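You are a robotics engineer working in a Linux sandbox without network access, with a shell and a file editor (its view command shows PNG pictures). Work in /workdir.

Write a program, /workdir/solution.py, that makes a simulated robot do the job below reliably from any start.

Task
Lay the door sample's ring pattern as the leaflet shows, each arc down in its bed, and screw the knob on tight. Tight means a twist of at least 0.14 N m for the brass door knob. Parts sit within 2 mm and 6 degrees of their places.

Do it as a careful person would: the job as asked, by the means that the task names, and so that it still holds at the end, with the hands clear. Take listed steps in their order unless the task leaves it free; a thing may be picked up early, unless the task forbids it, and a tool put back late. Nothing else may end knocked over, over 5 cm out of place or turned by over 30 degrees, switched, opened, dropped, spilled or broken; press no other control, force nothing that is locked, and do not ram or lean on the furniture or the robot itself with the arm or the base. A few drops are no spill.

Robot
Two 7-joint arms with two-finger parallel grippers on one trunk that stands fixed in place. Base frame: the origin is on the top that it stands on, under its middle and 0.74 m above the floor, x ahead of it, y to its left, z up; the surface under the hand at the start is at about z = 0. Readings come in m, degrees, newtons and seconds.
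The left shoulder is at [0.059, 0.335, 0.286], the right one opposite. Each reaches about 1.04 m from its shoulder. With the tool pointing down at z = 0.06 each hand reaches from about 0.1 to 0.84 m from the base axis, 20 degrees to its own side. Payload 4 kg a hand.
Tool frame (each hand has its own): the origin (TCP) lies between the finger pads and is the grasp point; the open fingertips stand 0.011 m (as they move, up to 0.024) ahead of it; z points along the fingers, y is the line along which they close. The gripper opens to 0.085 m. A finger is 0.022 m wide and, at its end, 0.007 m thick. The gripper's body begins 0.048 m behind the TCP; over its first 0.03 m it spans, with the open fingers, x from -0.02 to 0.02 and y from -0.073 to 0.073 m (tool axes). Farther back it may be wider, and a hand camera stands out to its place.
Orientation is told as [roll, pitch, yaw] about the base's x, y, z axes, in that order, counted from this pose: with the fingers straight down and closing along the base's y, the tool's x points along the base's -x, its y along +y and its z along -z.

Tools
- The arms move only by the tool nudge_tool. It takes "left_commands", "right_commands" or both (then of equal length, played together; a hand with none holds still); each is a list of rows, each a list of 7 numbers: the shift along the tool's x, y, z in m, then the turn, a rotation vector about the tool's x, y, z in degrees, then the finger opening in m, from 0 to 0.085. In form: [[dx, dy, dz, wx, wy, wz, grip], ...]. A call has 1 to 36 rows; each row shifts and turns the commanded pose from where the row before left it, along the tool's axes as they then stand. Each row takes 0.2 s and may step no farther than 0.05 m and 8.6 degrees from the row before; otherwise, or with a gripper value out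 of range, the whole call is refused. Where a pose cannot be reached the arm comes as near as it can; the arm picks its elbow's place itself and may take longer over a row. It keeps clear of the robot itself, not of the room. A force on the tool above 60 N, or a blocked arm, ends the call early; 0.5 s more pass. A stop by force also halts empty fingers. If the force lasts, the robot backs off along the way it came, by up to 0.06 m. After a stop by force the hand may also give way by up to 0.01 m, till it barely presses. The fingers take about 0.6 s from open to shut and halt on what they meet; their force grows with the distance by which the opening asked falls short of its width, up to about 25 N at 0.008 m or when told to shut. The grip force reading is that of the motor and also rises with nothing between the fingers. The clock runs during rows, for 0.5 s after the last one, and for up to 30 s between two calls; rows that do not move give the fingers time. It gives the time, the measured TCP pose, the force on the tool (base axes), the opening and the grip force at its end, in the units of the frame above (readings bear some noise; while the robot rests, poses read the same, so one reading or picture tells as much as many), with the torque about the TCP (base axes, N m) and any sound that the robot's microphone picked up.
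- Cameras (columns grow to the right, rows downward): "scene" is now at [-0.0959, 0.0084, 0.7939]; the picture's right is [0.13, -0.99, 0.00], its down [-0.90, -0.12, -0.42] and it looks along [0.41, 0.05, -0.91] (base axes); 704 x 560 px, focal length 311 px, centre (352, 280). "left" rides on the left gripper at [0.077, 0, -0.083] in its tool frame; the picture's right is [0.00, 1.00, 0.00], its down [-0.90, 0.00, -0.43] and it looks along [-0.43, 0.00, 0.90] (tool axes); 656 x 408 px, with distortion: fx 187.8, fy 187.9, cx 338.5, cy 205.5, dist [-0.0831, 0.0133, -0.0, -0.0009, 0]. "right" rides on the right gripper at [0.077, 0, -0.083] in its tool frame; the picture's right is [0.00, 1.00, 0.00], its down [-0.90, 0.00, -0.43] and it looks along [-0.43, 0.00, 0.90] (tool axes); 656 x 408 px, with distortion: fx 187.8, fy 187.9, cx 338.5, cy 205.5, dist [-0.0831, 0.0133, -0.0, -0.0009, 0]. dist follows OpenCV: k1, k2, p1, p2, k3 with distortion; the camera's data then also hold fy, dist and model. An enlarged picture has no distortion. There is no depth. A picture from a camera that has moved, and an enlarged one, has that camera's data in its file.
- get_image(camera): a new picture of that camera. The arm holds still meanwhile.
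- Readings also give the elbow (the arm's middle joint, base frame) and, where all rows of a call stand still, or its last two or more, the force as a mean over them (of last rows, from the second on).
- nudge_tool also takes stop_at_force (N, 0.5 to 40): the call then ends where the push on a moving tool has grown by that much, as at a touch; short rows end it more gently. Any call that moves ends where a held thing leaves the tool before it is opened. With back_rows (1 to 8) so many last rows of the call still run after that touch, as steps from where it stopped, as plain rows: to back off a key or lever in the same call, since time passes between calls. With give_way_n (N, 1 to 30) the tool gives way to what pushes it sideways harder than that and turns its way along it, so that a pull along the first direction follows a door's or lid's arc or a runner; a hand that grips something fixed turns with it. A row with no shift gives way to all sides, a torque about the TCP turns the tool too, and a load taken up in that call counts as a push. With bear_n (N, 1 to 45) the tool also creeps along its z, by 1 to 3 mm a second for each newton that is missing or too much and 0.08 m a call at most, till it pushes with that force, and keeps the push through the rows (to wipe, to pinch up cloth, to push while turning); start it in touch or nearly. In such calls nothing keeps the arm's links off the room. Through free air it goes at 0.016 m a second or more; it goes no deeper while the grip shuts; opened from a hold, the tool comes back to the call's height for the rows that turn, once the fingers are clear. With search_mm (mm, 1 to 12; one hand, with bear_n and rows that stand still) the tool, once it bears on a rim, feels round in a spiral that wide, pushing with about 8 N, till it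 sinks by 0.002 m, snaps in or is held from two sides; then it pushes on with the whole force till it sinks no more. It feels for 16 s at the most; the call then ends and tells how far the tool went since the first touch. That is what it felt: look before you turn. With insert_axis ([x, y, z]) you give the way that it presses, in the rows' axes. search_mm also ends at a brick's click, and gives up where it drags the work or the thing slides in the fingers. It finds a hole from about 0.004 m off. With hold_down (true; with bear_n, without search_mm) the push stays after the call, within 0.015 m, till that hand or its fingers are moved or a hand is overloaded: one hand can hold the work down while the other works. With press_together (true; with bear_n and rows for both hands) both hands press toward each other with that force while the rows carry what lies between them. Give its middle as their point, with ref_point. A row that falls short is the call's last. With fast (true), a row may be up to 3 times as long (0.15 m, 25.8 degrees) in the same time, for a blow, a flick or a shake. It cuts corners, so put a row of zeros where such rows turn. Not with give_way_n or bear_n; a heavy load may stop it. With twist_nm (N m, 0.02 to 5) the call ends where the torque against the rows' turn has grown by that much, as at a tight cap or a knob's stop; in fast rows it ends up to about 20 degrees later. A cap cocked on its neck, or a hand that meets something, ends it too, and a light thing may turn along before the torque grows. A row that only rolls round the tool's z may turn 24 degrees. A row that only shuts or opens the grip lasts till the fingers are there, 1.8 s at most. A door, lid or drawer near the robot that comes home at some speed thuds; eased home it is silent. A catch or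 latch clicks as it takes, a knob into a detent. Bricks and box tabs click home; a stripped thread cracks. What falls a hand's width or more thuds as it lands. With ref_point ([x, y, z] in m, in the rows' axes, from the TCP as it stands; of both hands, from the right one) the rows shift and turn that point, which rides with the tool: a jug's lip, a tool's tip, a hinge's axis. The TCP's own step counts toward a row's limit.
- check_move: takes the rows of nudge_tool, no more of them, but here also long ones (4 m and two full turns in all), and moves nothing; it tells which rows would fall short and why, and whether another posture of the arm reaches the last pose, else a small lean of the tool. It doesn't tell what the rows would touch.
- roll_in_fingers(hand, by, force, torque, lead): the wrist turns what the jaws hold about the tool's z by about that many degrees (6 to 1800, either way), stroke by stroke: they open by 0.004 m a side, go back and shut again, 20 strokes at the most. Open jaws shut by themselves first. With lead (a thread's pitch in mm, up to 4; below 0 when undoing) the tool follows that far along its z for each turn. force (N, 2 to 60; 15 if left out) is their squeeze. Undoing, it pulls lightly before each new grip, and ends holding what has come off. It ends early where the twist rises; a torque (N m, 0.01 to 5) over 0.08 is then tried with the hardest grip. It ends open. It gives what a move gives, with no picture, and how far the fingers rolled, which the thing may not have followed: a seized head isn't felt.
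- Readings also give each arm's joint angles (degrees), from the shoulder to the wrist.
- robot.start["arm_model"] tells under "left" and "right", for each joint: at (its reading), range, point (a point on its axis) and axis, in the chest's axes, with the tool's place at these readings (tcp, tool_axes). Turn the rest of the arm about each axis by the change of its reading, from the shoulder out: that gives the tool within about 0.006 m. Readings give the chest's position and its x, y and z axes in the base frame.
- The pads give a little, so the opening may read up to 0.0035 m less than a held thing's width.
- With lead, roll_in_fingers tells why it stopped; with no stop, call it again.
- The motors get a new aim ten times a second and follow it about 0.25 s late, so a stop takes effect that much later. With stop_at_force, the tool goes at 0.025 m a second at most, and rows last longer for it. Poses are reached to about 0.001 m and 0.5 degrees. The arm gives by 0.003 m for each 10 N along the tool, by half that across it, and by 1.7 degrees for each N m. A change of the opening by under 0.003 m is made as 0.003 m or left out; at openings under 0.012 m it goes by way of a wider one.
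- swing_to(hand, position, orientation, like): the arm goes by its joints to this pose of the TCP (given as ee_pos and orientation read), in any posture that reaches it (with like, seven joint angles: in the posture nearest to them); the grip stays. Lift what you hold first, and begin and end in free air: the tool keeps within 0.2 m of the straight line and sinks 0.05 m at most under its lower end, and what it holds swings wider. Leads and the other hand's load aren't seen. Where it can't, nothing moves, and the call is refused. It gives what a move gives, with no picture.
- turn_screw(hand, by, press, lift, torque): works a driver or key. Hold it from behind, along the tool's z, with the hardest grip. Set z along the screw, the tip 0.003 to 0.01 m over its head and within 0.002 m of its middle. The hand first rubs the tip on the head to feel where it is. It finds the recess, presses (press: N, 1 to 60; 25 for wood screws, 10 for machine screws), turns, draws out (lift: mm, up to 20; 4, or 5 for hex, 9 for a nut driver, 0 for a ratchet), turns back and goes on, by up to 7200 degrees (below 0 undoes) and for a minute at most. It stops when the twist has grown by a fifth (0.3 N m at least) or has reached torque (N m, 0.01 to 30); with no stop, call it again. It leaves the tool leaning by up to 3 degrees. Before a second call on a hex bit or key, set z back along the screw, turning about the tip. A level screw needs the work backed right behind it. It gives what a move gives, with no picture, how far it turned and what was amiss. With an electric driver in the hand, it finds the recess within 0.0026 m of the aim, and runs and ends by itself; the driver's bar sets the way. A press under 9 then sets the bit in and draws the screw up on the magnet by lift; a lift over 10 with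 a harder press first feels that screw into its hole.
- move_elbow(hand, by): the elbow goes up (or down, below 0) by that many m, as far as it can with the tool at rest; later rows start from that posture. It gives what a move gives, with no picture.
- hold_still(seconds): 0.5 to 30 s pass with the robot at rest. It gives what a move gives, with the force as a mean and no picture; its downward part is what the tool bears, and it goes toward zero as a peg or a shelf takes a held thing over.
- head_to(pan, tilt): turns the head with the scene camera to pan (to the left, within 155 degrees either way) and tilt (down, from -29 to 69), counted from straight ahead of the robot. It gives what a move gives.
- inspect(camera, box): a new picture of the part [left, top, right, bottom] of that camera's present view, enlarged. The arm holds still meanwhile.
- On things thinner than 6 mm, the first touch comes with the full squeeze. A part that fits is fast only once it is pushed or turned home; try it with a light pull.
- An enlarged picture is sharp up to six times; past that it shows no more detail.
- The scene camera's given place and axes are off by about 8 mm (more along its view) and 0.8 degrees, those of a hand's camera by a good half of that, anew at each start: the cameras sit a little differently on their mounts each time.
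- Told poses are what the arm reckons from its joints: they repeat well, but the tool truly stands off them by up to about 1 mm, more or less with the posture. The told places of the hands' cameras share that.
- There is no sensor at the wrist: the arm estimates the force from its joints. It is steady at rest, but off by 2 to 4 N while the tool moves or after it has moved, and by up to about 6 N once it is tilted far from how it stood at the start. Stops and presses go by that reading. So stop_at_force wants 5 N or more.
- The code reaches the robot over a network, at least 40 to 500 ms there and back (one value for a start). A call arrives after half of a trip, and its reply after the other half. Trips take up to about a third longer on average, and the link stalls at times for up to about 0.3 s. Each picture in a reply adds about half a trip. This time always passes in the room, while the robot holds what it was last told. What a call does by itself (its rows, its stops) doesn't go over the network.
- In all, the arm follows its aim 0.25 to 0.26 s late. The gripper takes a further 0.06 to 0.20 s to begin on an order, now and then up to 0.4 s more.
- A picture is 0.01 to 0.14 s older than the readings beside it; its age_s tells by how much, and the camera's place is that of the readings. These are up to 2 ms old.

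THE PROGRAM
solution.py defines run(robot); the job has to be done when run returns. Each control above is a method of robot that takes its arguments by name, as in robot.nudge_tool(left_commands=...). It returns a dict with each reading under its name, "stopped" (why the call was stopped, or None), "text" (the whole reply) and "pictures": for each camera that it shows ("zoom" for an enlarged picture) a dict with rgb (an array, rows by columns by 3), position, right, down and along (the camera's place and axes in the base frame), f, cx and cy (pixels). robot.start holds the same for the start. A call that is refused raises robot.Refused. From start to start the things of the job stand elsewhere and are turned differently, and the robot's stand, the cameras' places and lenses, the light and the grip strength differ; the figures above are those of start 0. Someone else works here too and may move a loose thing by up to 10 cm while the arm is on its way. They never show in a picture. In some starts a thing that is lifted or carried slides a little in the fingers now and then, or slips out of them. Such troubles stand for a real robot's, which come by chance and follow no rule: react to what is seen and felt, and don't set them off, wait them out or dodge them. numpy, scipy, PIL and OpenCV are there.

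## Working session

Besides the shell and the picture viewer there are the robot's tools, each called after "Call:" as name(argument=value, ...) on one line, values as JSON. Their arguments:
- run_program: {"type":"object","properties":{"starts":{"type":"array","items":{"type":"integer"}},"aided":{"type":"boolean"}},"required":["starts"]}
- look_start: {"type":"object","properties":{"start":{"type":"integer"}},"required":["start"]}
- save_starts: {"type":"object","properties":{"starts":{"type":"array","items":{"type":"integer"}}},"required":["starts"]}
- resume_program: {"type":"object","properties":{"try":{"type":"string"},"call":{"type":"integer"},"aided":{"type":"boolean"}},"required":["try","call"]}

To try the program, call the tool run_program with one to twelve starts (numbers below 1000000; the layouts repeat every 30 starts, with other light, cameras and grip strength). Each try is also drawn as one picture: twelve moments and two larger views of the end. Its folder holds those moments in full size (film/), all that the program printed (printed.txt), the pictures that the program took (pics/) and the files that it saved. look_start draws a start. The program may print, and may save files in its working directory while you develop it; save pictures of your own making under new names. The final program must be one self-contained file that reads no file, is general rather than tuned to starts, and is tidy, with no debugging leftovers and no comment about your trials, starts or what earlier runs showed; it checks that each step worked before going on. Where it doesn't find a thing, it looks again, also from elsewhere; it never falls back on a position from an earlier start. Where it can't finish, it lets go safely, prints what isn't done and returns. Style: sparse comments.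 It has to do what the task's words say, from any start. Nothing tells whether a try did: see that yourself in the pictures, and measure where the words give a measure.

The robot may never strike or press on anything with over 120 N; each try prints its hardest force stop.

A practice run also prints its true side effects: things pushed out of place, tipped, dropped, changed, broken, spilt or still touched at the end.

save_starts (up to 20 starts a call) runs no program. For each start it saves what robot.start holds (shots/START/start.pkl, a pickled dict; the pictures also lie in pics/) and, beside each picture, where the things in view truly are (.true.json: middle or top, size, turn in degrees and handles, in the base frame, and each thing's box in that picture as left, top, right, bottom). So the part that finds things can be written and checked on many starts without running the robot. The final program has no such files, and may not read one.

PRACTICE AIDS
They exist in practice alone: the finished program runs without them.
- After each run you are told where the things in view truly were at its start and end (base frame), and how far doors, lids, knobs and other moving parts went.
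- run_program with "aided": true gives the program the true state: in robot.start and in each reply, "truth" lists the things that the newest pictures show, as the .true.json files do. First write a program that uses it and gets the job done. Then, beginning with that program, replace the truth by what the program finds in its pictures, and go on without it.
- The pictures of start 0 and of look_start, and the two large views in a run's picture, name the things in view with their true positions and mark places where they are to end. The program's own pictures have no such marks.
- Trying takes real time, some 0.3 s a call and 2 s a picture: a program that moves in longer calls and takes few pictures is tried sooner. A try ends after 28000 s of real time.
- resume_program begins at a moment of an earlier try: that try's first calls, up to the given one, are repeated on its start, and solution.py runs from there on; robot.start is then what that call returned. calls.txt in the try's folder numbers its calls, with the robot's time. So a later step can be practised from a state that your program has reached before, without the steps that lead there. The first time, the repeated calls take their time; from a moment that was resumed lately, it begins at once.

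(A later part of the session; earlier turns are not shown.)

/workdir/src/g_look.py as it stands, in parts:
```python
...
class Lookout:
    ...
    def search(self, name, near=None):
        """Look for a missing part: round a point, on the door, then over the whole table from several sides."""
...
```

View /workdir/v/ends.png

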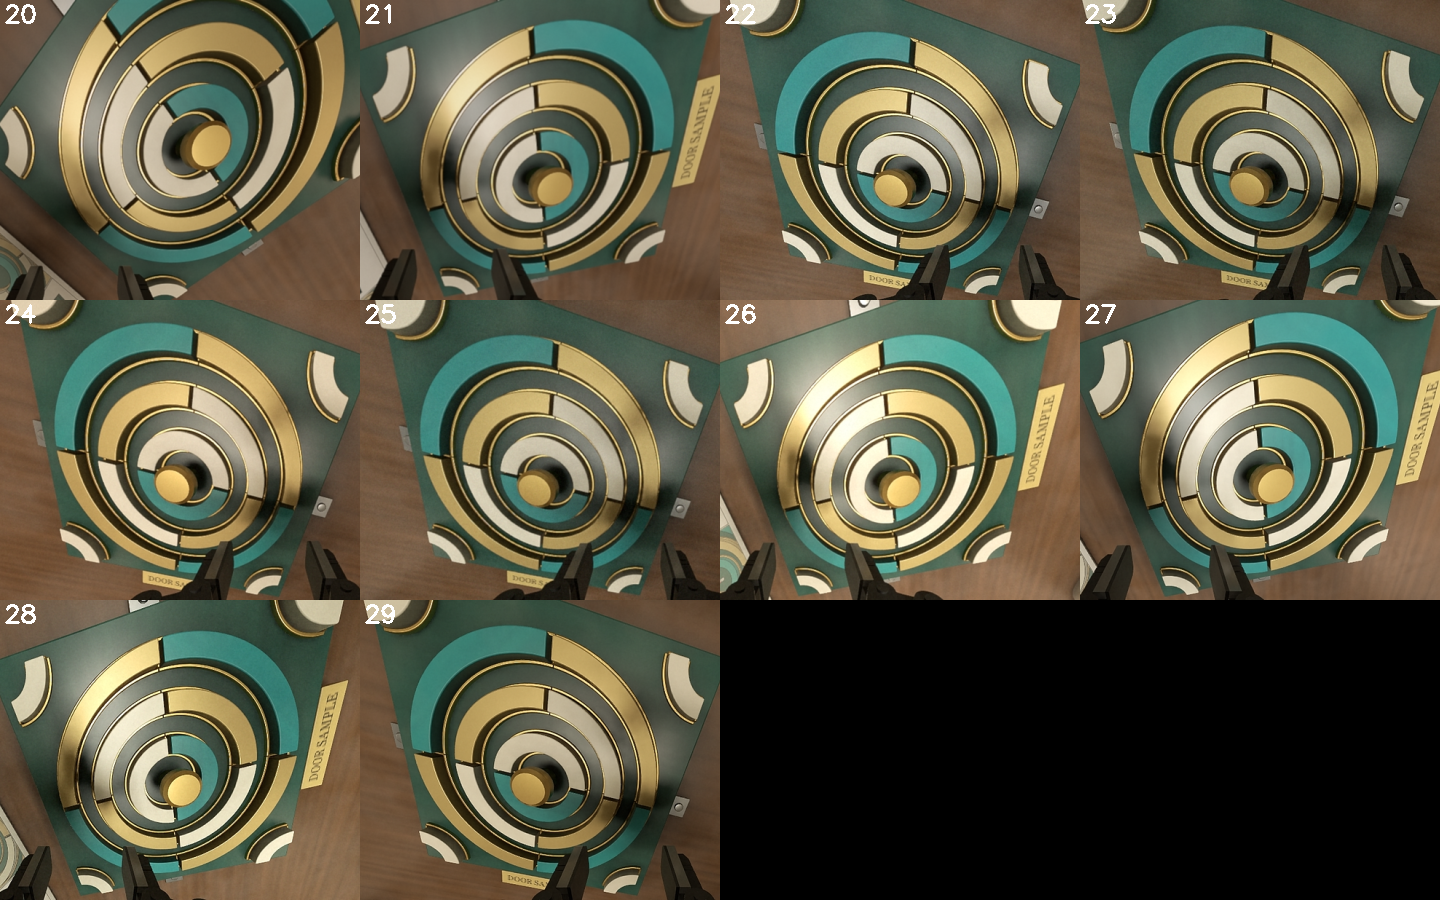

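```bash
cd /workdir; cat > dev/t65.py <<'E'
import re,sys,glob
for d in sorted(glob.glob(f'/workdir/runs/{sys.argv[1]}*')):
    C=[l.split() for l in open(d+'/calls.txt') if l[0].isdigit()];s=''.join(c[3][0] for c in C)
    pats=[('D',r's*ns+ininnnins+ininnnni'),('R',r's*ns+ininnnins+nnnni'),('K',r's*ns+ininnnins+ininn?r+'),('V',r'(s+i){3,4}')]
    i=re.search(r's*ns+ini',s).start();out=[f'<{s[:i].count("h")}h>'];raw=''
    while i<len(s):
        for k,p in pats:
            m=re.match(p,s[i:])
            if m:
                if raw: out.append(f'[{at}:{raw}]');raw=''
                out.append(k);i+=m.end();break
        else:
            if not raw: at=i+1
            raw+=s[i];i+=1
    print(d.split('/')[-1],''.join(out)+raw)
E
python dev/t65.py 034; python dev/t65.py 032_start7[035]; python dev/t65.py 032_start67
```

```text
034_start20 <3h>[32:ssnssininnnin]VDDVDDDDVDDDDVDDRDRDVVK[442:n]Vs
034_start21 <3h>DDVDDDDVDDD[227:ssnssininnninnsnnnni]DVDDDDVVRK[408:n]Vss
034_start22 <3h>DDVD[98:ssnsinini]DDDVDD[214:sssiiiihihihi]DDVDDRDRDVK[431:n]Vs
034_start23 <6h>[52:nsininnninsn]VDRDVDDDDVDDDDVDDD[378:nsssini]V[394:iiihihihi]RDVVK[479:n]Vs
034_start24 <3h>[31:nsinini]DDVDDDDVDDVDDVVDDDDVK[388:n]Vs
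034_start25 <3h>DVVDVDVVDV[157:nsinini]DDDDVDDD[315:sssiiiihihihi]DVDDDRDVK[484:n]Vs
034_start26 <3h>[29:nssinini]DDVDDDRDVDDDDVDDDRDVK[421:n]Vs
034_start27 <3h>DDVDDDDVDDDDVVDVDDDDVK[419:n]Vss
034_start28 <6h>RD[84:nsinini]DVDDRDDVDDDDVDDDRDV[435:snssini]V[452:iiihihihi]K[484:n]Vs
034_start29 <3h>DDVDDDDVDDDRDVDDDDVK[389:n]Vs
032_start70 <3h>DDV[84:ssnssininnninsn]VDDR[164:nsininnninsn]V[184:nsininnninsn]VDDVDDDDVDDDDVK[454:n]Vs
032_start73 <3h>DDVDDDVDVDDDDVDDR[327:ssnssininnninsn]VDRDVK[444:n]Vs
032_start75 <3h>D[49:ssnssininnnin]VDVDDDDVDD[227:ssnssininnninsininnsnnnni]VD[279:ssnssininnninsn]VDVDDRDRDVK[484:n]Vs
032_start67 <3h>DRDVDDDDVVDVDD[260:ssssiiiihihihi]DDVDDRDR[424:nsininnninsn]VDVVK[507:n]Vs
```

```bash
cd /workdir; python - <<'E'
import glob,cv2,numpy as np
def pics(s): return sorted((int(p.split('/')[-1].split('_')[0]),p) for p in glob.glob(f'/workdir/runs/034_start{s}/pics/*zoom.png'))
def tile(n,p,s):
    im=cv2.imread(p);k=min(280/im.shape[1],190/im.shape[0]);im=cv2.resize(im,None,fx=k,fy=k,interpolation=cv2.INTER_AREA)
    c=np.zeros((190,280,3),np.uint8);c[:im.shape[0],:im.shape[1]]=im;cv2.putText(c,f'{s}:{n}',(4,18),0,.6,(255,255,255),2);return c
rows=[]
for s,a in ((20,36),(23,53),(21,230),(25,44),(27,262)):
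    P=[x for x in pics(s) if x[0]>=a][:5];rows.append(np.hstack([tile(n,p,s) for n,p in P]))
cv2.imwrite('/workdir/v/ev.png',np.vstack(rows))
E
```

```text
(no output)
```

View /workdir/v/ev.png

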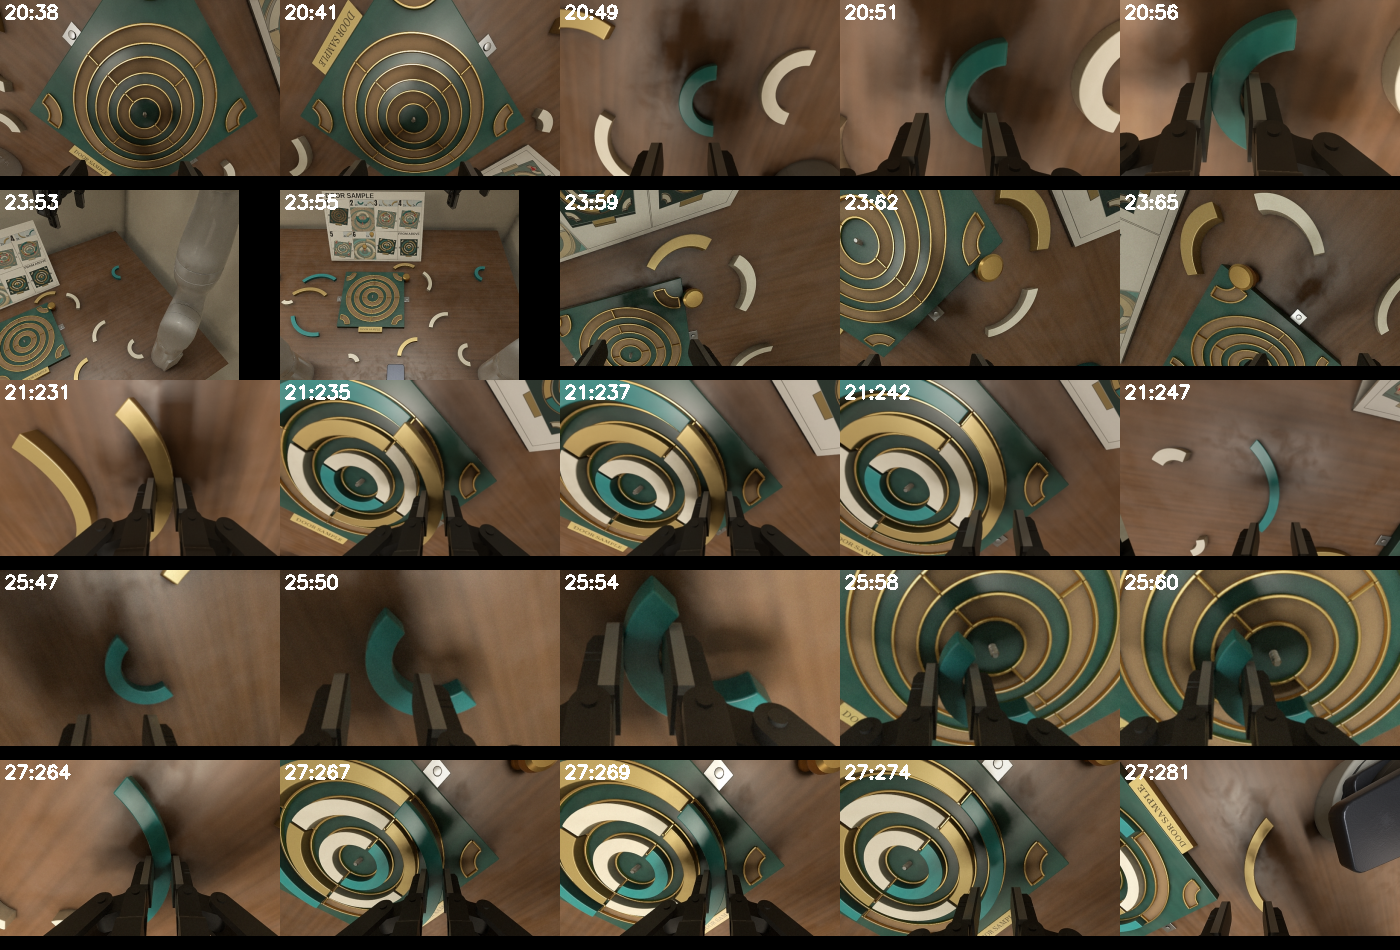

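```bash
cd /workdir; python - <<'E'
import glob,cv2,numpy as np
def pics(s):
    P=sorted((int(p.split('/')[-1].split('_')[0]),p) for p in glob.glob(f'/workdir/runs/034_start{s}/pics/*zoom.png'))
    C=[l.split() for l in open(f'/workdir/runs/034_start{s}/calls.txt') if l[0].isdigit()]
    I=[int(c[0]) for c in C if c[3].startswith('inspect')];assert len(I)==len(P),(len(I),len(P))
    return [(n,p[1]) for n,p in zip(I,P)]
def tile(n,p,s):
    im=cv2.imread(p);k=min(280/im.shape[1],180/im.shape[0]);im=cv2.resize(im,None,fx=k,fy=k,interpolation=cv2.INTER_AREA)
    c=np.zeros((180,280,3),np.uint8);c[:im.shape[0],:im.shape[1]]=im;cv2.putText(c,f'{s}:{n}',(4,18),0,.6,(255,255,255),2);return c
rows=[]
for s,a in ((20,39),(23,56),(21,232),(25,55)):
    P=[x for x in pics(s) if x[0]>=a][:5];rows.append(np.hstack([tile(n,p,s) for n,p in P]))
cv2.imwrite('/workdir/v/ev.png',np.vstack(rows))
E
sed -n '236,244p' runs/034_start21/calls.txt
```

```text
236 427.5 s nudge_tool
237 428.7 s nudge_tool
238 428.7 s inspect
239 430.0 s nudge_tool
240 431.1 s nudge_tool
241 436.7 s swing_to
242 437.7 s nudge_tool
243 438.9 s nudge_tool
244 439.9 s nudge_tool
```

View /workdir/v/ev.png

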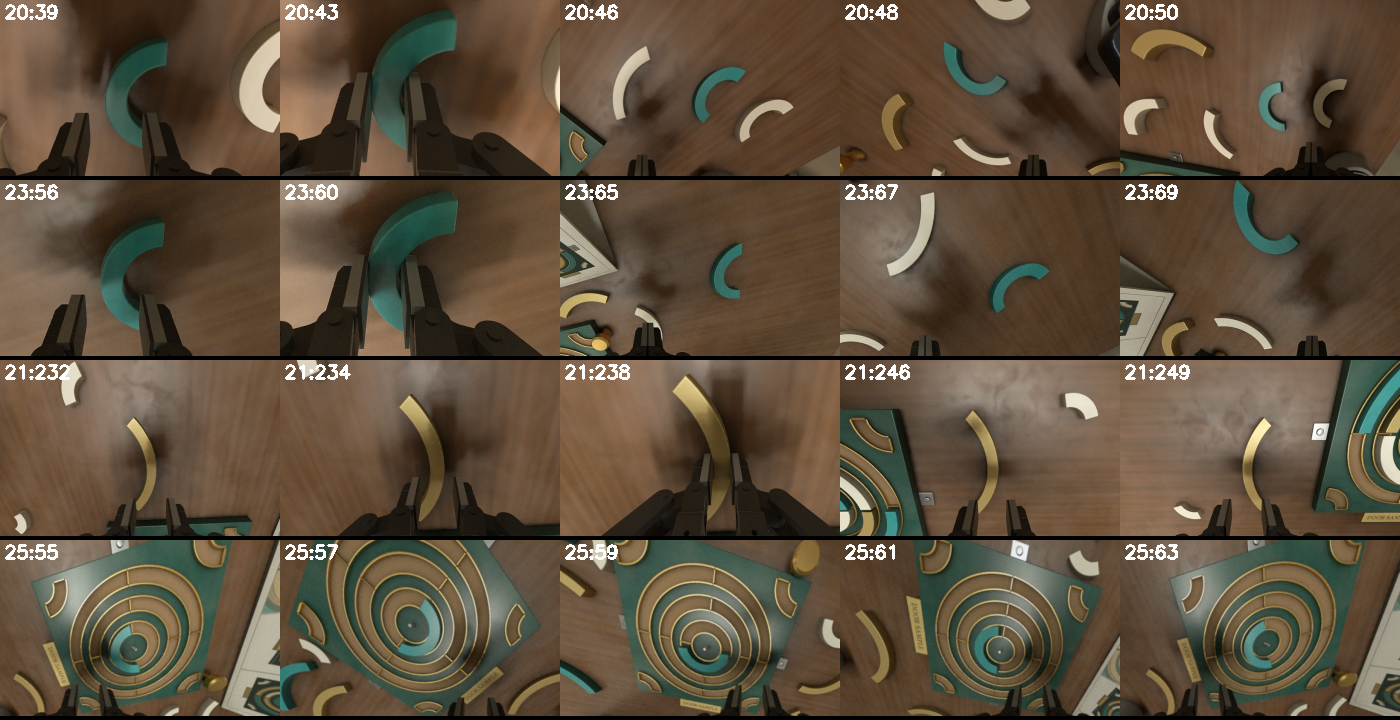

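Call:
run_program(starts=[50,53,55,57,58,91,104,200,326,1042])

```text
start 50: the program ran to its end; ended at 1093 s after 514 calls; force stops 0; side effects: none; picture: runs/035_start50/film.png
truly, at the start (base frame, m): cream inner arc middle [0.09, -0.137, 0.007], turned -91.0 degrees; teal inner arc middle [0.174, -0.103, 0.007], turned -80.0 degrees; gold middle arc middle [0.114, 0.166, 0.007], turned 136.0 degrees; cream middle arc middle [0.265, -0.024, 0.007], turned -71.0 degrees; gold middle arc middle [0.316, -0.153, 0.007], turned -162.0 degrees; cream middle arc middle [0.387, -0.033, 0.007], turned -128.0 degrees; teal outer arc middle [0.505, 0.66, 0.007], turned 131.0 degrees; gold outer arc middle [0.425, 0.483, 0.007], turned -99.0 degrees; teal outer arc middle [0.605, 0.497, 0.007], turned 20.0 degrees; gold outer arc middle [0.324, 0.477, 0.007], turned -105.0 degrees; cream corner arc middle [0.186, 0.583, 0.007], turned -110.0 degrees; cream corner arc middle [0.235, 0.393, 0.007], turned 76.0 degrees; cream corner arc middle [0.18, 0.349, 0.007], turned -94.0 degrees; cream corner arc middle [0.518, 0.356, 0.007], turned -8.0 degrees; brass door knob middle [0.435, -0.184, 0.019], turned -112.0 degrees; door sample leaflet middle [0.636, 0.105, 0.133], turned -93.0 degrees
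truly, at the end (base frame, m): cream inner arc middle [0.381, 0.2, 0.025], turned -89.0 degrees; teal inner arc middle [0.339, 0.2, 0.025], turned 90.0 degrees; gold middle arc middle [0.319, 0.159, 0.025], turned 135.0 degrees; cream middle arc middle [0.319, 0.242, 0.025], turned 45.0 degrees; gold middle arc middle [0.402, 0.241, 0.025], turned -45.0 degrees; cream middle arc middle [0.401, 0.159, 0.025], turned -135.0 degrees; teal outer arc middle [0.299, 0.139, 0.025], turned 135.0 degrees; gold outer arc middle [0.421, 0.139, 0.025], turned -135.0 degrees; teal outer arc middle [0.422, 0.261, 0.025], turned -45.0 degrees; gold outer arc middle [0.299, 0.261, 0.025], turned 45.0 degrees; cream corner arc middle [0.461, 0.099, 0.025], turned 45.0 degrees; cream corner arc middle [0.259, 0.099, 0.025], turned -45.0 degrees; cream corner arc middle [0.259, 0.301, 0.025], turned -135.0 degrees; cream corner arc middle [0.461, 0.301, 0.025], turned 135.0 degrees; brass door knob middle [0.36, 0.2, 0.037], turned -35.0 degrees

start 53: the program ran to its end; ended at 1005 s after 431 calls; force stops 0; side effects: none; picture: runs/035_start53/film.png
truly, at the start (base frame, m): cream inner arc middle [0.13, -0.242, 0.007], turned -1.0 degrees; teal inner arc middle [0.497, -0.369, 0.007], turned -22.0 degrees; gold middle arc middle [0.162, -0.038, 0.007], turned -48.0 degrees; cream middle arc middle [0.269, -0.161, 0.007], turned -52.0 degrees; gold middle arc middle [0.53, -0.03, 0.007], turned -85.0 degrees; cream middle arc middle [0.449, -0.135, 0.007], turned -170.0 degrees; teal outer arc middle [0.225, 0.36, 0.007], turned 58.0 degrees; gold outer arc middle [0.388, 0.368, 0.007], turned -91.0 degrees; teal outer arc middle [0.46, 0.343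, 0.007], turned -85.0 degrees; gold outer arc middle [0.36, 0.579, 0.007], turned -69.0 degrees; cream corner arc middle [0.336, 0.45, 0.007], turned 90.0 degrees; cream corner arc middle [0.116, 0.151, 0.007], turned -120.0 degrees; cream corner arc middle [0.465, 0.529, 0.007], turned 15.0 degrees; cream corner arc middle [0.247, 0.556, 0.007], turned 51.0 degrees; brass door knob middle [0.455, -0.04, 0.019], turned 12.0 degrees; door sample leaflet middle [0.659, 0.1, 0.133], turned -90.0 degrees
truly, at the end (base frame, m): cream inner arc middle [0.381, 0.1, 0.025], turned -90.0 degrees; teal inner arc middle [0.339, 0.1, 0.025], turned 90.0 degrees; gold middle arc middle [0.401, 0.141, 0.025], turned -45.0 degrees; cream middle arc middle [0.319, 0.141, 0.025], turned 45.0 degrees; gold middle arc middle [0.319, 0.059, 0.025], turned 135.0 degrees; cream middle arc middle [0.401, 0.059, 0.025], turned -135.0 degrees; teal outer arc middle [0.298, 0.039, 0.025], turned 135.0 degrees; gold outer arc middle [0.421, 0.039, 0.025], turned -135.0 degrees; teal outer arc middle [0.421, 0.162, 0.025], turned -45.0 degrees; gold outer arc middle [0.299, 0.161, 0.025], turned 45.0 degrees; cream corner arc middle [0.259, 0.201, 0.025], turned -135.0 degrees; cream corner arc middle [0.461, -0.001, 0.025], turned 45.0 degrees; cream corner arc middle [0.461, 0.201, 0.025], turned 135.0 degrees; cream corner arc middle [0.259, 0.0, 0.025], turned -44.0 degrees; brass door knob middle [0.36, 0.1, 0.037], turned 166.0 degrees

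start 55: the program ran to its end; ended at 982 s after 409 calls; force stops 0; side effects: none; picture: runs/035_start55/film.png
truly, at the start (base frame, m): cream inner arc middle [0.437, -0.116, 0.007], turned 94.0 degrees; teal inner arc middle [0.107, -0.192, 0.007], turned 112.0 degrees; gold middle arc middle [0.336, -0.143, 0.007], turned 120.0 degrees; cream middle arc middle [0.462, -0.267, 0.007], turned 85.0 degrees; gold middle arc middle [0.212, -0.115, 0.007], turned -7.0 degrees; cream middle arc middle [0.528, -0.126, 0.007], turned 91.0 degrees; teal outer arc middle [0.231, 0.388, 0.007], turned -114.0 degrees; gold outer arc middle [0.402, 0.355, 0.007], turned -87.0 degrees; teal outer arc middle [0.47, 0.355, 0.007], turned -92.0 degrees; gold outer arc middle [0.134, 0.03, 0.007], turned -97.0 degrees; cream corner arc middle [0.288, 0.508, 0.007], turned -155.0 degrees; cream corner arc middle [0.325, 0.453, 0.007], turned 8.0 degrees; cream corner arc middle [0.531, 0.468, 0.007], turned -3.0 degrees; cream corner arc middle [0.452, 0.249, 0.007], turned 172.0 degrees; brass door knob middle [0.503, -0.006, 0.019], turned 75.0 degrees; door sample leaflet middle [0.659, 0.1, 0.133], turned -90.0 degrees
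truly, at the end (base frame, m): cream inner arc middle [0.381, 0.099, 0.025], turned -90.0 degrees; teal inner arc middle [0.339, 0.1, 0.025], turned 90.0 degrees; gold middle arc middle [0.319, 0.059, 0.025], turned 135.0 degrees; cream middle arc middle [0.319, 0.141, 0.025], turned 45.0 degrees; gold middle arc middle [0.401, 0.141, 0.025], turned -45.0 degrees; cream middle arc middle [0.401, 0.059, 0.025], turned -135.0 degrees; teal outer arc middle [0.299, 0.038, 0.025], turned 135.0 degrees; gold outer arc middle [0.421, 0.039, 0.025], turned -135.0 degrees; teal outer arc middle [0.421, 0.161, 0.025], turned -45.0 degrees; gold outer arc middle [0.298, 0.161, 0.025], turned 45.0 degrees; cream corner arc middle [0.259, -0.001, 0.025], turned -45.0 degrees; cream corner arc middle [0.461, -0.001, 0.025], turned 46.0 degrees; cream corner arc middle [0.461, 0.201, 0.025], turned 136.0 degrees; cream corner arc middle [0.259, 0.201, 0.025], turned -135.0 degrees; brass door knob middle [0.36, 0.1, 0.037], turned -51.0 degrees

start 57: the program ran to its end; ended at 955 s after 420 calls; force stops 0; side effects: none; picture: runs/035_start57/film.png
truly, at the start (base frame, m): cream inner arc middle [0.166, -0.255, 0.007], turned 13.0 degrees; teal inner arc middle [0.513, -0.297, 0.007], turned -75.0 degrees; gold middle arc middle [0.404, -0.308, 0.007], turned 3.0 degrees; cream middle arc middle [0.237, -0.361, 0.007], turned -75.0 degrees; gold middle arc middle [0.342, -0.529, 0.007], turned 84.0 degrees; cream middle arc middle [0.483, -0.48, 0.007], turned -148.0 degrees; teal outer arc middle [0.226, 0.19, 0.007], turned 135.0 degrees; gold outer arc middle [0.411, 0.174, 0.007], turned -87.0 degrees; teal outer arc middle [0.594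, 0.219, 0.007], turned -62.0 degrees; gold outer arc middle [0.151, 0.02, 0.007], turned -118.0 degrees; cream corner arc middle [0.229, 0.3, 0.007], turned -157.0 degrees; cream corner arc middle [0.485, 0.332, 0.007], turned 8.0 degrees; cream corner arc middle [0.303, 0.344, 0.007], turned -25.0 degrees; cream corner arc middle [0.487, 0.121, 0.007], turned 96.0 degrees; brass door knob middle [0.306, -0.313, 0.019], turned -11.0 degrees; door sample leaflet middle [0.661, -0.112, 0.133], turned -89.0 degrees
truly, at the end (base frame, m): cream inner arc middle [0.381, -0.1, 0.025], turned -90.0 degrees; teal inner arc middle [0.339, -0.099, 0.025], turned 89.0 degrees; gold middle arc middle [0.402, -0.059, 0.025], turned -45.0 degrees; cream middle arc middle [0.319, -0.058, 0.025], turned 45.0 degrees; gold middle arc middle [0.319, -0.141, 0.025], turned 135.0 degrees; cream middle arc middle [0.401, -0.141, 0.025], turned -135.0 degrees; teal outer arc middle [0.299, -0.161, 0.025], turned 135.0 degrees; gold outer arc middle [0.421, -0.161, 0.025], turned -135.0 degrees; teal outer arc middle [0.422, -0.039, 0.025], turned -45.0 degrees; gold outer arc middle [0.299, -0.038, 0.025], turned 45.0 degrees; cream corner arc middle [0.259, 0.001, 0.025], turned -135.0 degrees; cream corner arc middle [0.461, -0.201, 0.025], turned 46.0 degrees; cream corner arc middle [0.259, -0.201, 0.025], turned -45.0 degrees; cream corner arc middle [0.461, 0.001, 0.025], turned 136.0 degrees; brass door knob middle [0.36, -0.1, 0.037], turned 89.0 degrees

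start 58: the program ran to its end; ended at 1050 s after 492 calls; force stops 0; side effects: none; picture: runs/035_start58/film.png
truly, at the start (base frame, m): cream inner arc middle [0.389, -0.34, 0.007], turned 80.0 degrees; teal inner arc middle [0.253, -0.377, 0.007], turned -171.0 degrees; cream middle arc middle [0.072, -0.199, 0.007], turned -30.0 degrees; gold middle arc middle [0.085, -0.601, 0.007], turned 0.0 degrees; cream middle arc middle [0.427, -0.561, 0.007], turned -154.0 degrees; teal outer arc middle [0.166, 0.209, 0.007], turned -142.0 degrees; gold outer arc middle [0.352, 0.105, 0.007], turned -87.0 degrees; teal outer arc middle [0.543, 0.138, 0.007], turned 161.0 degrees; gold outer arc middle [0.281, 0.118, 0.007], turned -84.0 degrees; cream corner arc middle [0.353, 0.23, 0.007], turned -14.0 degrees; cream corner arc middle [0.119, 0.08, 0.007], turned 60.0 degrees; cream corner arc middle [0.358, 0.296, 0.007], turned 29.0 degrees; cream corner arc middle [-0.007, 0.244, 0.007], turned 122.0 degrees; brass door knob middle [0.306, -0.559, 0.019], turned -77.0 degrees; door sample leaflet middle [0.59, -0.181, 0.133], turned -86.0 degrees
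truly, at the end (base frame, m): cream inner arc middle [0.331, -0.15, 0.025], turned -90.0 degrees; teal inner arc middle [0.289, -0.15, 0.025], turned 90.0 degrees; gold middle arc middle [0.269, -0.191, 0.025], turned 135.0 degrees; cream middle arc middle [0.269, -0.108, 0.025], turned 45.0 degrees; gold middle arc middle [0.351, -0.109, 0.025], turned -45.0 degrees; cream middle arc middle [0.352, -0.191, 0.025], turned -135.0 degrees; teal outer arc middle [0.371, -0.088, 0.025], turned -45.0 degrees; gold outer arc middle [0.249, -0.088, 0.025], turned 45.0 degrees; teal outer arc middle [0.249, -0.212, 0.025], turned 135.0 degrees; gold outer arc middle [0.372, -0.211, 0.025], turned -135.0 degrees; cream corner arc middle [0.41, -0.251, 0.025], turned 46.0 degrees; cream corner arc middle [0.411, -0.049, 0.025], turned 134.0 degrees; cream corner arc middle [0.209, -0.251, 0.025], turned -46.0 degrees; cream corner arc middle [0.209, -0.049, 0.025], turned -136.0 degrees; brass door knob middle [0.31, -0.15, 0.037], turned -154.0 degrees

start 91: the program ran to its end; ended at 1054 s after 484 calls; force stops 0; side effects: none; picture: runs/035_start91/film.png
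truly, at the start (base frame, m): cream inner arc middle [0.238, -0.235, 0.007], turned 145.0 degrees; teal inner arc middle [0.143, 0.022, 0.007], turned -3.0 degrees; gold middle arc middle [0.364, -0.135, 0.007], turned 82.0 degrees; cream middle arc middle [0.234, -0.137, 0.007], turned 33.0 degrees; gold middle arc middle [0.31, -0.379, 0.007], turned -21.0 degrees; cream middle arc middle [0.491, -0.216, 0.007], turned -152.0 degrees; teal outer arc middle [0.084, 0.187, 0.007], turned -139.0 degrees; gold outer arc middle [0.397, 0.347, 0.007], turned -81.0 degrees; teal outer arc middle [0.476, 0.354, 0.007], turned -92.0 degrees; gold outer arc middle [0.312, 0.442, 0.007], turned 101.0 degrees; cream corner arc middle [0.222, 0.314, 0.007], turned 159.0 degrees; cream corner arc middle [0.534, 0.543, 0.007], turned -48.0 degrees; cream corner arc middle [0.529, 0.346, 0.007], turned -82.0 degrees; cream corner arc middle [0.424, 0.517, 0.007], turned -55.0 degrees; brass door knob middle [0.185, -0.342, 0.019], turned 8.0 degrees; door sample leaflet middle [0.659, 0.1, 0.133], turned -90.0 degrees
truly, at the end (base frame, m): cream inner arc middle [0.381, 0.099, 0.025], turned -91.0 degrees; teal inner arc middle [0.339, 0.1, 0.025], turned 90.0 degrees; gold middle arc middle [0.401, 0.141, 0.025], turned -45.0 degrees; cream middle arc middle [0.401, 0.059, 0.025], turned -135.0 degrees; gold middle arc middle [0.319, 0.059, 0.025], turned 135.0 degrees; cream middle arc middle [0.319, 0.141, 0.025], turned 45.0 degrees; teal outer arc middle [0.421, 0.162, 0.025], turned -45.0 degrees; gold outer arc middle [0.421, 0.039, 0.025], turned -135.0 degrees; teal outer arc middle [0.299, 0.038, 0.025], turned 135.0 degrees; gold outer arc middle [0.299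, 0.162, 0.025], turned 45.0 degrees; cream corner arc middle [0.259, 0.201, 0.025], turned -135.0 degrees; cream corner arc middle [0.461, -0.001, 0.025], turned 45.0 degrees; cream corner arc middle [0.461, 0.201, 0.025], turned 136.0 degrees; cream corner arc middle [0.259, -0.001, 0.025], turned -45.0 degrees; brass door knob middle [0.36, 0.1, 0.037], turned -177.0 degrees

start 104: the program ran to its end; ended at 1083 s after 504 calls; force stops 0; side effects: none; picture: runs/035_start104/film.png
truly, at the start (base frame, m): cream inner arc middle [0.229, -0.477, 0.007], turned -42.0 degrees; teal inner arc middle [0.48, -0.589, 0.007], turned 180.0 degrees; gold middle arc middle [0.155, -0.322, 0.007], turned 90.0 degrees; cream middle arc middle [0.369, -0.597, 0.007], turned 106.0 degrees; gold middle arc middle [0.332, -0.429, 0.007], turned -80.0 degrees; cream middle arc middle [0.421, -0.475, 0.007], turned 50.0 degrees; teal outer arc middle [0.089, -0.144, 0.007], turned -18.0 degrees; gold outer arc middle [0.402, 0.055, 0.007], turned -87.0 degrees; teal outer arc middle [0.474, 0.069, 0.007], turned -90.0 degrees; gold outer arc middle [0.296, 0.075, 0.007], turned -133.0 degrees; cream corner arc middle [0.148, 0.19, 0.007], turned 19.0 degrees; cream corner arc middle [0.102, 0.033, 0.007], turned -36.0 degrees; cream corner arc middle [0.557, 0.096, 0.007], turned 37.0 degrees; cream corner arc middle [0.317, 0.248, 0.007], turned -127.0 degrees; brass door knob middle [0.047, -0.433, 0.019], turned -106.0 degrees; door sample leaflet middle [0.66, -0.202, 0.133], turned -89.0 degrees
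truly, at the end (base frame, m): cream inner arc middle [0.381, -0.2, 0.025], turned -90.0 degrees; teal inner arc middle [0.338, -0.2, 0.025], turned 89.0 degrees; gold middle arc middle [0.319, -0.241, 0.025], turned 135.0 degrees; cream middle arc middle [0.401, -0.241, 0.025], turned -135.0 degrees; gold middle arc middle [0.401, -0.159, 0.025], turned -45.0 degrees; cream middle arc middle [0.319, -0.159, 0.025], turned 45.0 degrees; teal outer arc middle [0.299, -0.261, 0.025], turned 135.0 degrees; gold outer arc middle [0.421, -0.262, 0.025], turned -135.0 degrees; teal outer arc middle [0.421, -0.139, 0.025], turned -45.0 degrees; gold outer arc middle [0.299, -0.139, 0.025], turned 45.0 degrees; cream corner arc middle [0.46, -0.301, 0.025], turned 46.0 degrees; cream corner arc middle [0.259, -0.099, 0.025], turned -136.0 degrees; cream corner arc middle [0.461, -0.099, 0.025], turned 134.0 degrees; cream corner arc middle [0.259, -0.301, 0.025], turned -45.0 degrees; brass door knob middle [0.36, -0.2, 0.037], turned 28.0 degrees

start 200: the program ran to its end; ended at 991 s after 430 calls; force stops 0; side effects: none; picture: runs/035_start200/film.png
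truly, at the start (base frame, m): cream inner arc middle [0.09, -0.137, 0.007], turned -91.0 degrees; teal inner arc middle [0.174, -0.103, 0.007], turned -80.0 degrees; gold middle arc middle [0.114, 0.166, 0.007], turned 136.0 degrees; cream middle arc middle [0.265, -0.024, 0.007], turned -71.0 degrees; gold middle arc middle [0.316, -0.153, 0.007], turned -162.0 degrees; cream middle arc middle [0.387, -0.033, 0.007], turned -128.0 degrees; teal outer arc middle [0.505, 0.66, 0.007], turned 131.0 degrees; gold outer arc middle [0.425, 0.483, 0.007], turned -99.0 degrees; teal outer arc middle [0.605, 0.497, 0.007], turned 20.0 degrees; gold outer arc middle [0.324, 0.477, 0.007], turned -105.0 degrees; cream corner arc middle [0.186, 0.583, 0.007], turned -110.0 degrees; cream corner arc middle [0.235, 0.393, 0.007], turned 76.0 degrees; cream corner arc middle [0.18, 0.349, 0.007], turned -94.0 degrees; cream corner arc middle [0.518, 0.356, 0.007], turned -8.0 degrees; brass door knob middle [0.435, -0.184, 0.019], turned -112.0 degrees; door sample leaflet middle [0.636, 0.105, 0.133], turned -93.0 degrees
truly, at the end (base frame, m): cream inner arc middle [0.381, 0.2, 0.025], turned -90.0 degrees; teal inner arc middle [0.339, 0.2, 0.025], turned 90.0 degrees; gold middle arc middle [0.319, 0.159, 0.025], turned 135.0 degrees; cream middle arc middle [0.318, 0.241, 0.025], turned 45.0 degrees; gold middle arc middle [0.401, 0.241, 0.025], turned -45.0 degrees; cream middle arc middle [0.401, 0.159, 0.025], turned -135.0 degrees; teal outer arc middle [0.299, 0.139, 0.025], turned 135.0 degrees; gold outer arc middle [0.421, 0.138, 0.025], turned -135.0 degrees; teal outer arc middle [0.422, 0.261, 0.025], turned -45.0 degrees; gold outer arc middle [0.299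, 0.261, 0.025], turned 45.0 degrees; cream corner arc middle [0.461, 0.099, 0.025], turned 45.0 degrees; cream corner arc middle [0.259, 0.099, 0.025], turned -45.0 degrees; cream corner arc middle [0.259, 0.301, 0.025], turned -135.0 degrees; cream corner arc middle [0.461, 0.301, 0.025], turned 136.0 degrees; brass door knob middle [0.36, 0.2, 0.037], turned -51.0 degrees

start 326: the program ran to its end; ended at 1057 s after 454 calls; force stops 0; side effects: none; picture: runs/035_start326/film.png
truly, at the start (base frame, m): cream inner arc middle [0.296, -0.368, 0.007], turned -64.0 degrees; teal inner arc middle [0.418, -0.36, 0.007], turned 40.0 degrees; gold middle arc middle [0.601, -0.185, 0.007], turned -114.0 degrees; cream middle arc middle [0.114, 0.034, 0.007], turned -38.0 degrees; gold middle arc middle [0.14, -0.143, 0.007], turned -163.0 degrees; cream middle arc middle [0.388, -0.205, 0.007], turned 26.0 degrees; teal outer arc middle [0.163, 0.244, 0.007], turned -100.0 degrees; gold outer arc middle [0.401, 0.343, 0.007], turned -88.0 degrees; teal outer arc middle [0.581, 0.424, 0.007], turned -171.0 degrees; gold outer arc middle [0.324, 0.347, 0.007], turned -90.0 degrees; cream corner arc middle [0.469, 0.275, 0.007], turned -153.0 degrees; cream corner arc middle [0.272, 0.482, 0.007], turned -42.0 degrees; cream corner arc middle [0.244, 0.346, 0.007], turned 34.0 degrees; cream corner arc middle [0.431, 0.491, 0.007], turned -16.0 degrees; brass door knob middle [0.233, -0.123, 0.019], turned 44.0 degrees; door sample leaflet middle [0.632, 0.108, 0.133], turned -89.0 degrees
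truly, at the end (base frame, m): cream inner arc middle [0.381, 0.1, 0.025], turned -91.0 degrees; teal inner arc middle [0.339, 0.101, 0.025], turned 89.0 degrees; gold middle arc middle [0.401, 0.141, 0.025], turned -45.0 degrees; cream middle arc middle [0.318, 0.141, 0.025], turned 45.0 degrees; gold middle arc middle [0.319, 0.059, 0.025], turned 135.0 degrees; cream middle arc middle [0.401, 0.059, 0.025], turned -135.0 degrees; teal outer arc middle [0.298, 0.039, 0.025], turned 135.0 degrees; gold outer arc middle [0.421, 0.039, 0.025], turned -135.0 degrees; teal outer arc middle [0.421, 0.161, 0.025], turned -45.0 degrees; gold outer arc middle [0.299, 0.162, 0.025], turned 45.0 degrees; cream corner arc middle [0.461, 0.202, 0.025], turned 135.0 degrees; cream corner arc middle [0.259, 0.201, 0.025], turned -136.0 degrees; cream corner arc middle [0.259, -0.001, 0.025], turned -44.0 degrees; cream corner arc middle [0.461, -0.001, 0.025], turned 45.0 degrees; brass door knob middle [0.36, 0.1, 0.037], turned 15.0 degrees

start 1042: the program ran to its end; ended at 963 s after 441 calls; force stops 0; side effects: none; picture: runs/035_start1042/film.png
truly, at the start (base frame, m): cream inner arc middle [0.191, -0.19, 0.007], turned -55.0 degrees; teal inner arc middle [0.442, -0.399, 0.007], turned -166.0 degrees; gold middle arc middle [0.306, -0.311, 0.007], turned -56.0 degrees; cream middle arc middle [0.493, -0.532, 0.007], turned 114.0 degrees; gold middle arc middle [0.429, -0.241, 0.007], turned 11.0 degrees; cream middle arc middle [0.294, -0.43, 0.007], turned 54.0 degrees; teal outer arc middle [0.374, 0.398, 0.007], turned -103.0 degrees; gold outer arc middle [0.301, 0.187, 0.007], turned 106.0 degrees; teal outer arc middle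 [0.46, 0.153, 0.007], turned 170.0 degrees; gold outer arc middle [0.571, 0.322, 0.007], turned -67.0 degrees; cream corner arc middle [0.142, 0.394, 0.007], turned 38.0 degrees; cream corner arc middle [0.198, 0.276, 0.007], turned -48.0 degrees; cream corner arc middle [0.177, 0.111, 0.007], turned -46.0 degrees; cream corner arc middle [0.257, 0.383, 0.007], turned -118.0 degrees; brass door knob middle [0.553, -0.391, 0.019], turned 21.0 degrees; door sample leaflet middle [0.659, -0.05, 0.133], turned -90.0 degrees
truly, at the end (base frame, m): cream inner arc middle [0.381, -0.05, 0.025], turned -90.0 degrees; teal inner arc middle [0.339, -0.05, 0.025], turned 90.0 degrees; gold middle arc middle [0.401, -0.009, 0.025], turned -45.0 degrees; cream middle arc middle [0.401, -0.091, 0.025], turned -135.0 degrees; gold middle arc middle [0.319, -0.091, 0.025], turned 135.0 degrees; cream middle arc middle [0.318, -0.009, 0.025], turned 45.0 degrees; teal outer arc middle [0.298, -0.111, 0.025], turned 135.0 degrees; gold outer arc middle [0.421, -0.111, 0.025], turned -135.0 degrees; teal outer arc middle [0.421, 0.012, 0.025], turned -45.0 degrees; gold outer arc middle [0.299, 0.012, 0.025], turned 45.0 degrees; cream corner arc middle [0.259, 0.05, 0.025], turned -136.0 degrees; cream corner arc middle [0.461, -0.151, 0.025], turned 45.0 degrees; cream corner arc middle [0.461, 0.052, 0.025], turned 135.0 degrees; cream corner arc middle [0.259, -0.151, 0.025], turned -45.0 degrees; brass door knob middle [0.36, -0.05, 0.037], turned -173.0 degrees
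```

```bash
cd /workdir; python dev/t65.py 035; cat runs/035*/printed.txt | wc -c; md5sum solution.py runs/034_start20/solution.py runs/035_start1042/solution.py
python - <<'E'
import glob,cv2,numpy as np
ims=[]
for d in sorted(glob.glob('/workdir/runs/035*')):
    f=sorted(glob.glob(d+'/pics/*.png'),key=lambda p:int(p.split('/')[-1].split('_')[0]))[-1]
    im=cv2.imread(f);k=200/im.shape[0];im=cv2.resize(im,None,fx=k,fy=k,interpolation=cv2.INTER_AREA)
    c=np.zeros((200,240,3),np.uint8);w=min(240,im.shape[1]);o=(im.shape[1]-w)//2;c[:,:w]=im[:200,o:o+w];cv2.putText(c,d.split('start')[1],(4,18),0,.6,(255,255,255),2);ims.append(c)
cv2.imwrite('/workdir/v/ends.png',np.vstack([np.hstack(ims[i:i+5]) for i in (0,5)]))
E
```

```text
035_start104 <3h>DDVDDRDDVDD[227:ssssiiiihihihi]DDVD[311:ssnssinini]DDRDVR[430:snssininnnin]VVVVK[494:n]Vss
035_start1042 <3h>DDVDDDDVDD[211:sssiiiihihihi]DDVDDRDRDVVK[432:n]Vs
035_start200 <3h>DDVDDDDVDDDDVVDDRDRDVK[420:n]Vss
035_start326 <3h>D[50:ssssiiiihihihi]DVDDDRDVDD[244:ssssiiiihihihi]DDVDDDRDVK[444:n]Vs
035_start50 <3h>D[53:nssininnninn]VDVD[120:nsininnninsn]VDDDVVDVDDDDVD[356:nssininnninsn]VDRDRDVK[504:n]Vss
035_start53 <3h>DRDVDDDDVDDDDVD[294:nsinini]VDDRDVK[422:n]Vs
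035_start55 <3h>D[51:nsinini]DVDDDDVDD[213:sssiiiihihihi]DDVDDDRDVK[400:n]Vs
035_start57 <3h>DDVDDDDVDDD[237:ssnssininnninsn]VDV[287:nsinini]DDDDVK[410:n]Vss
035_start58 <6h>RDDVDDRDDVDDDDVDDDRDVVDVK[482:n]Vs
035_start91 <3h>DDVDDDDVDDD[229:nssininnninsn]VDVDDDDV[369:snssinininsininnnin]VV[405:sssiiiihihihi]VVRK[475:n]Vs
0
4f5204eca87180beb1b40289bd2d49df  solution.py
4f5204eca87180beb1b40289bd2d49df  runs/034_start20/solution.py
4f5204eca87180beb1b40289bd2d49df  runs/035_start1042/solution.py
```

View /workdir/v/ends.png

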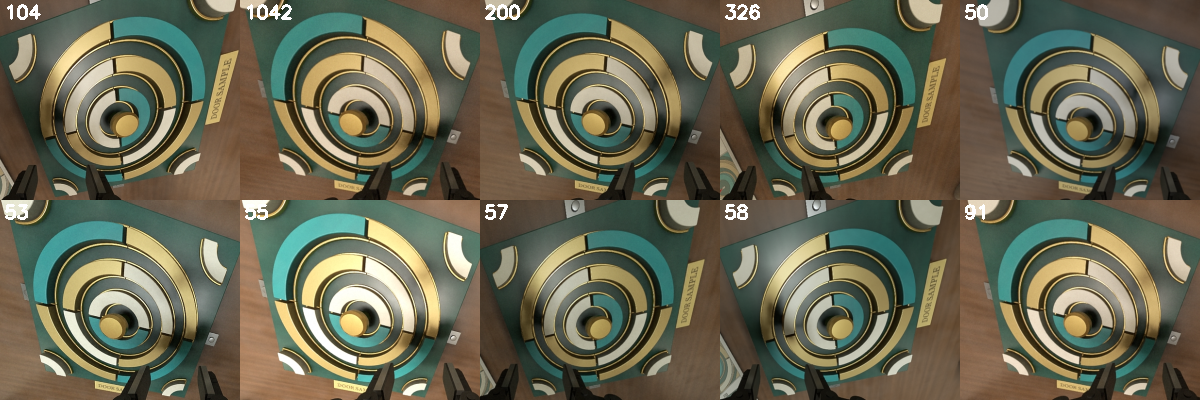

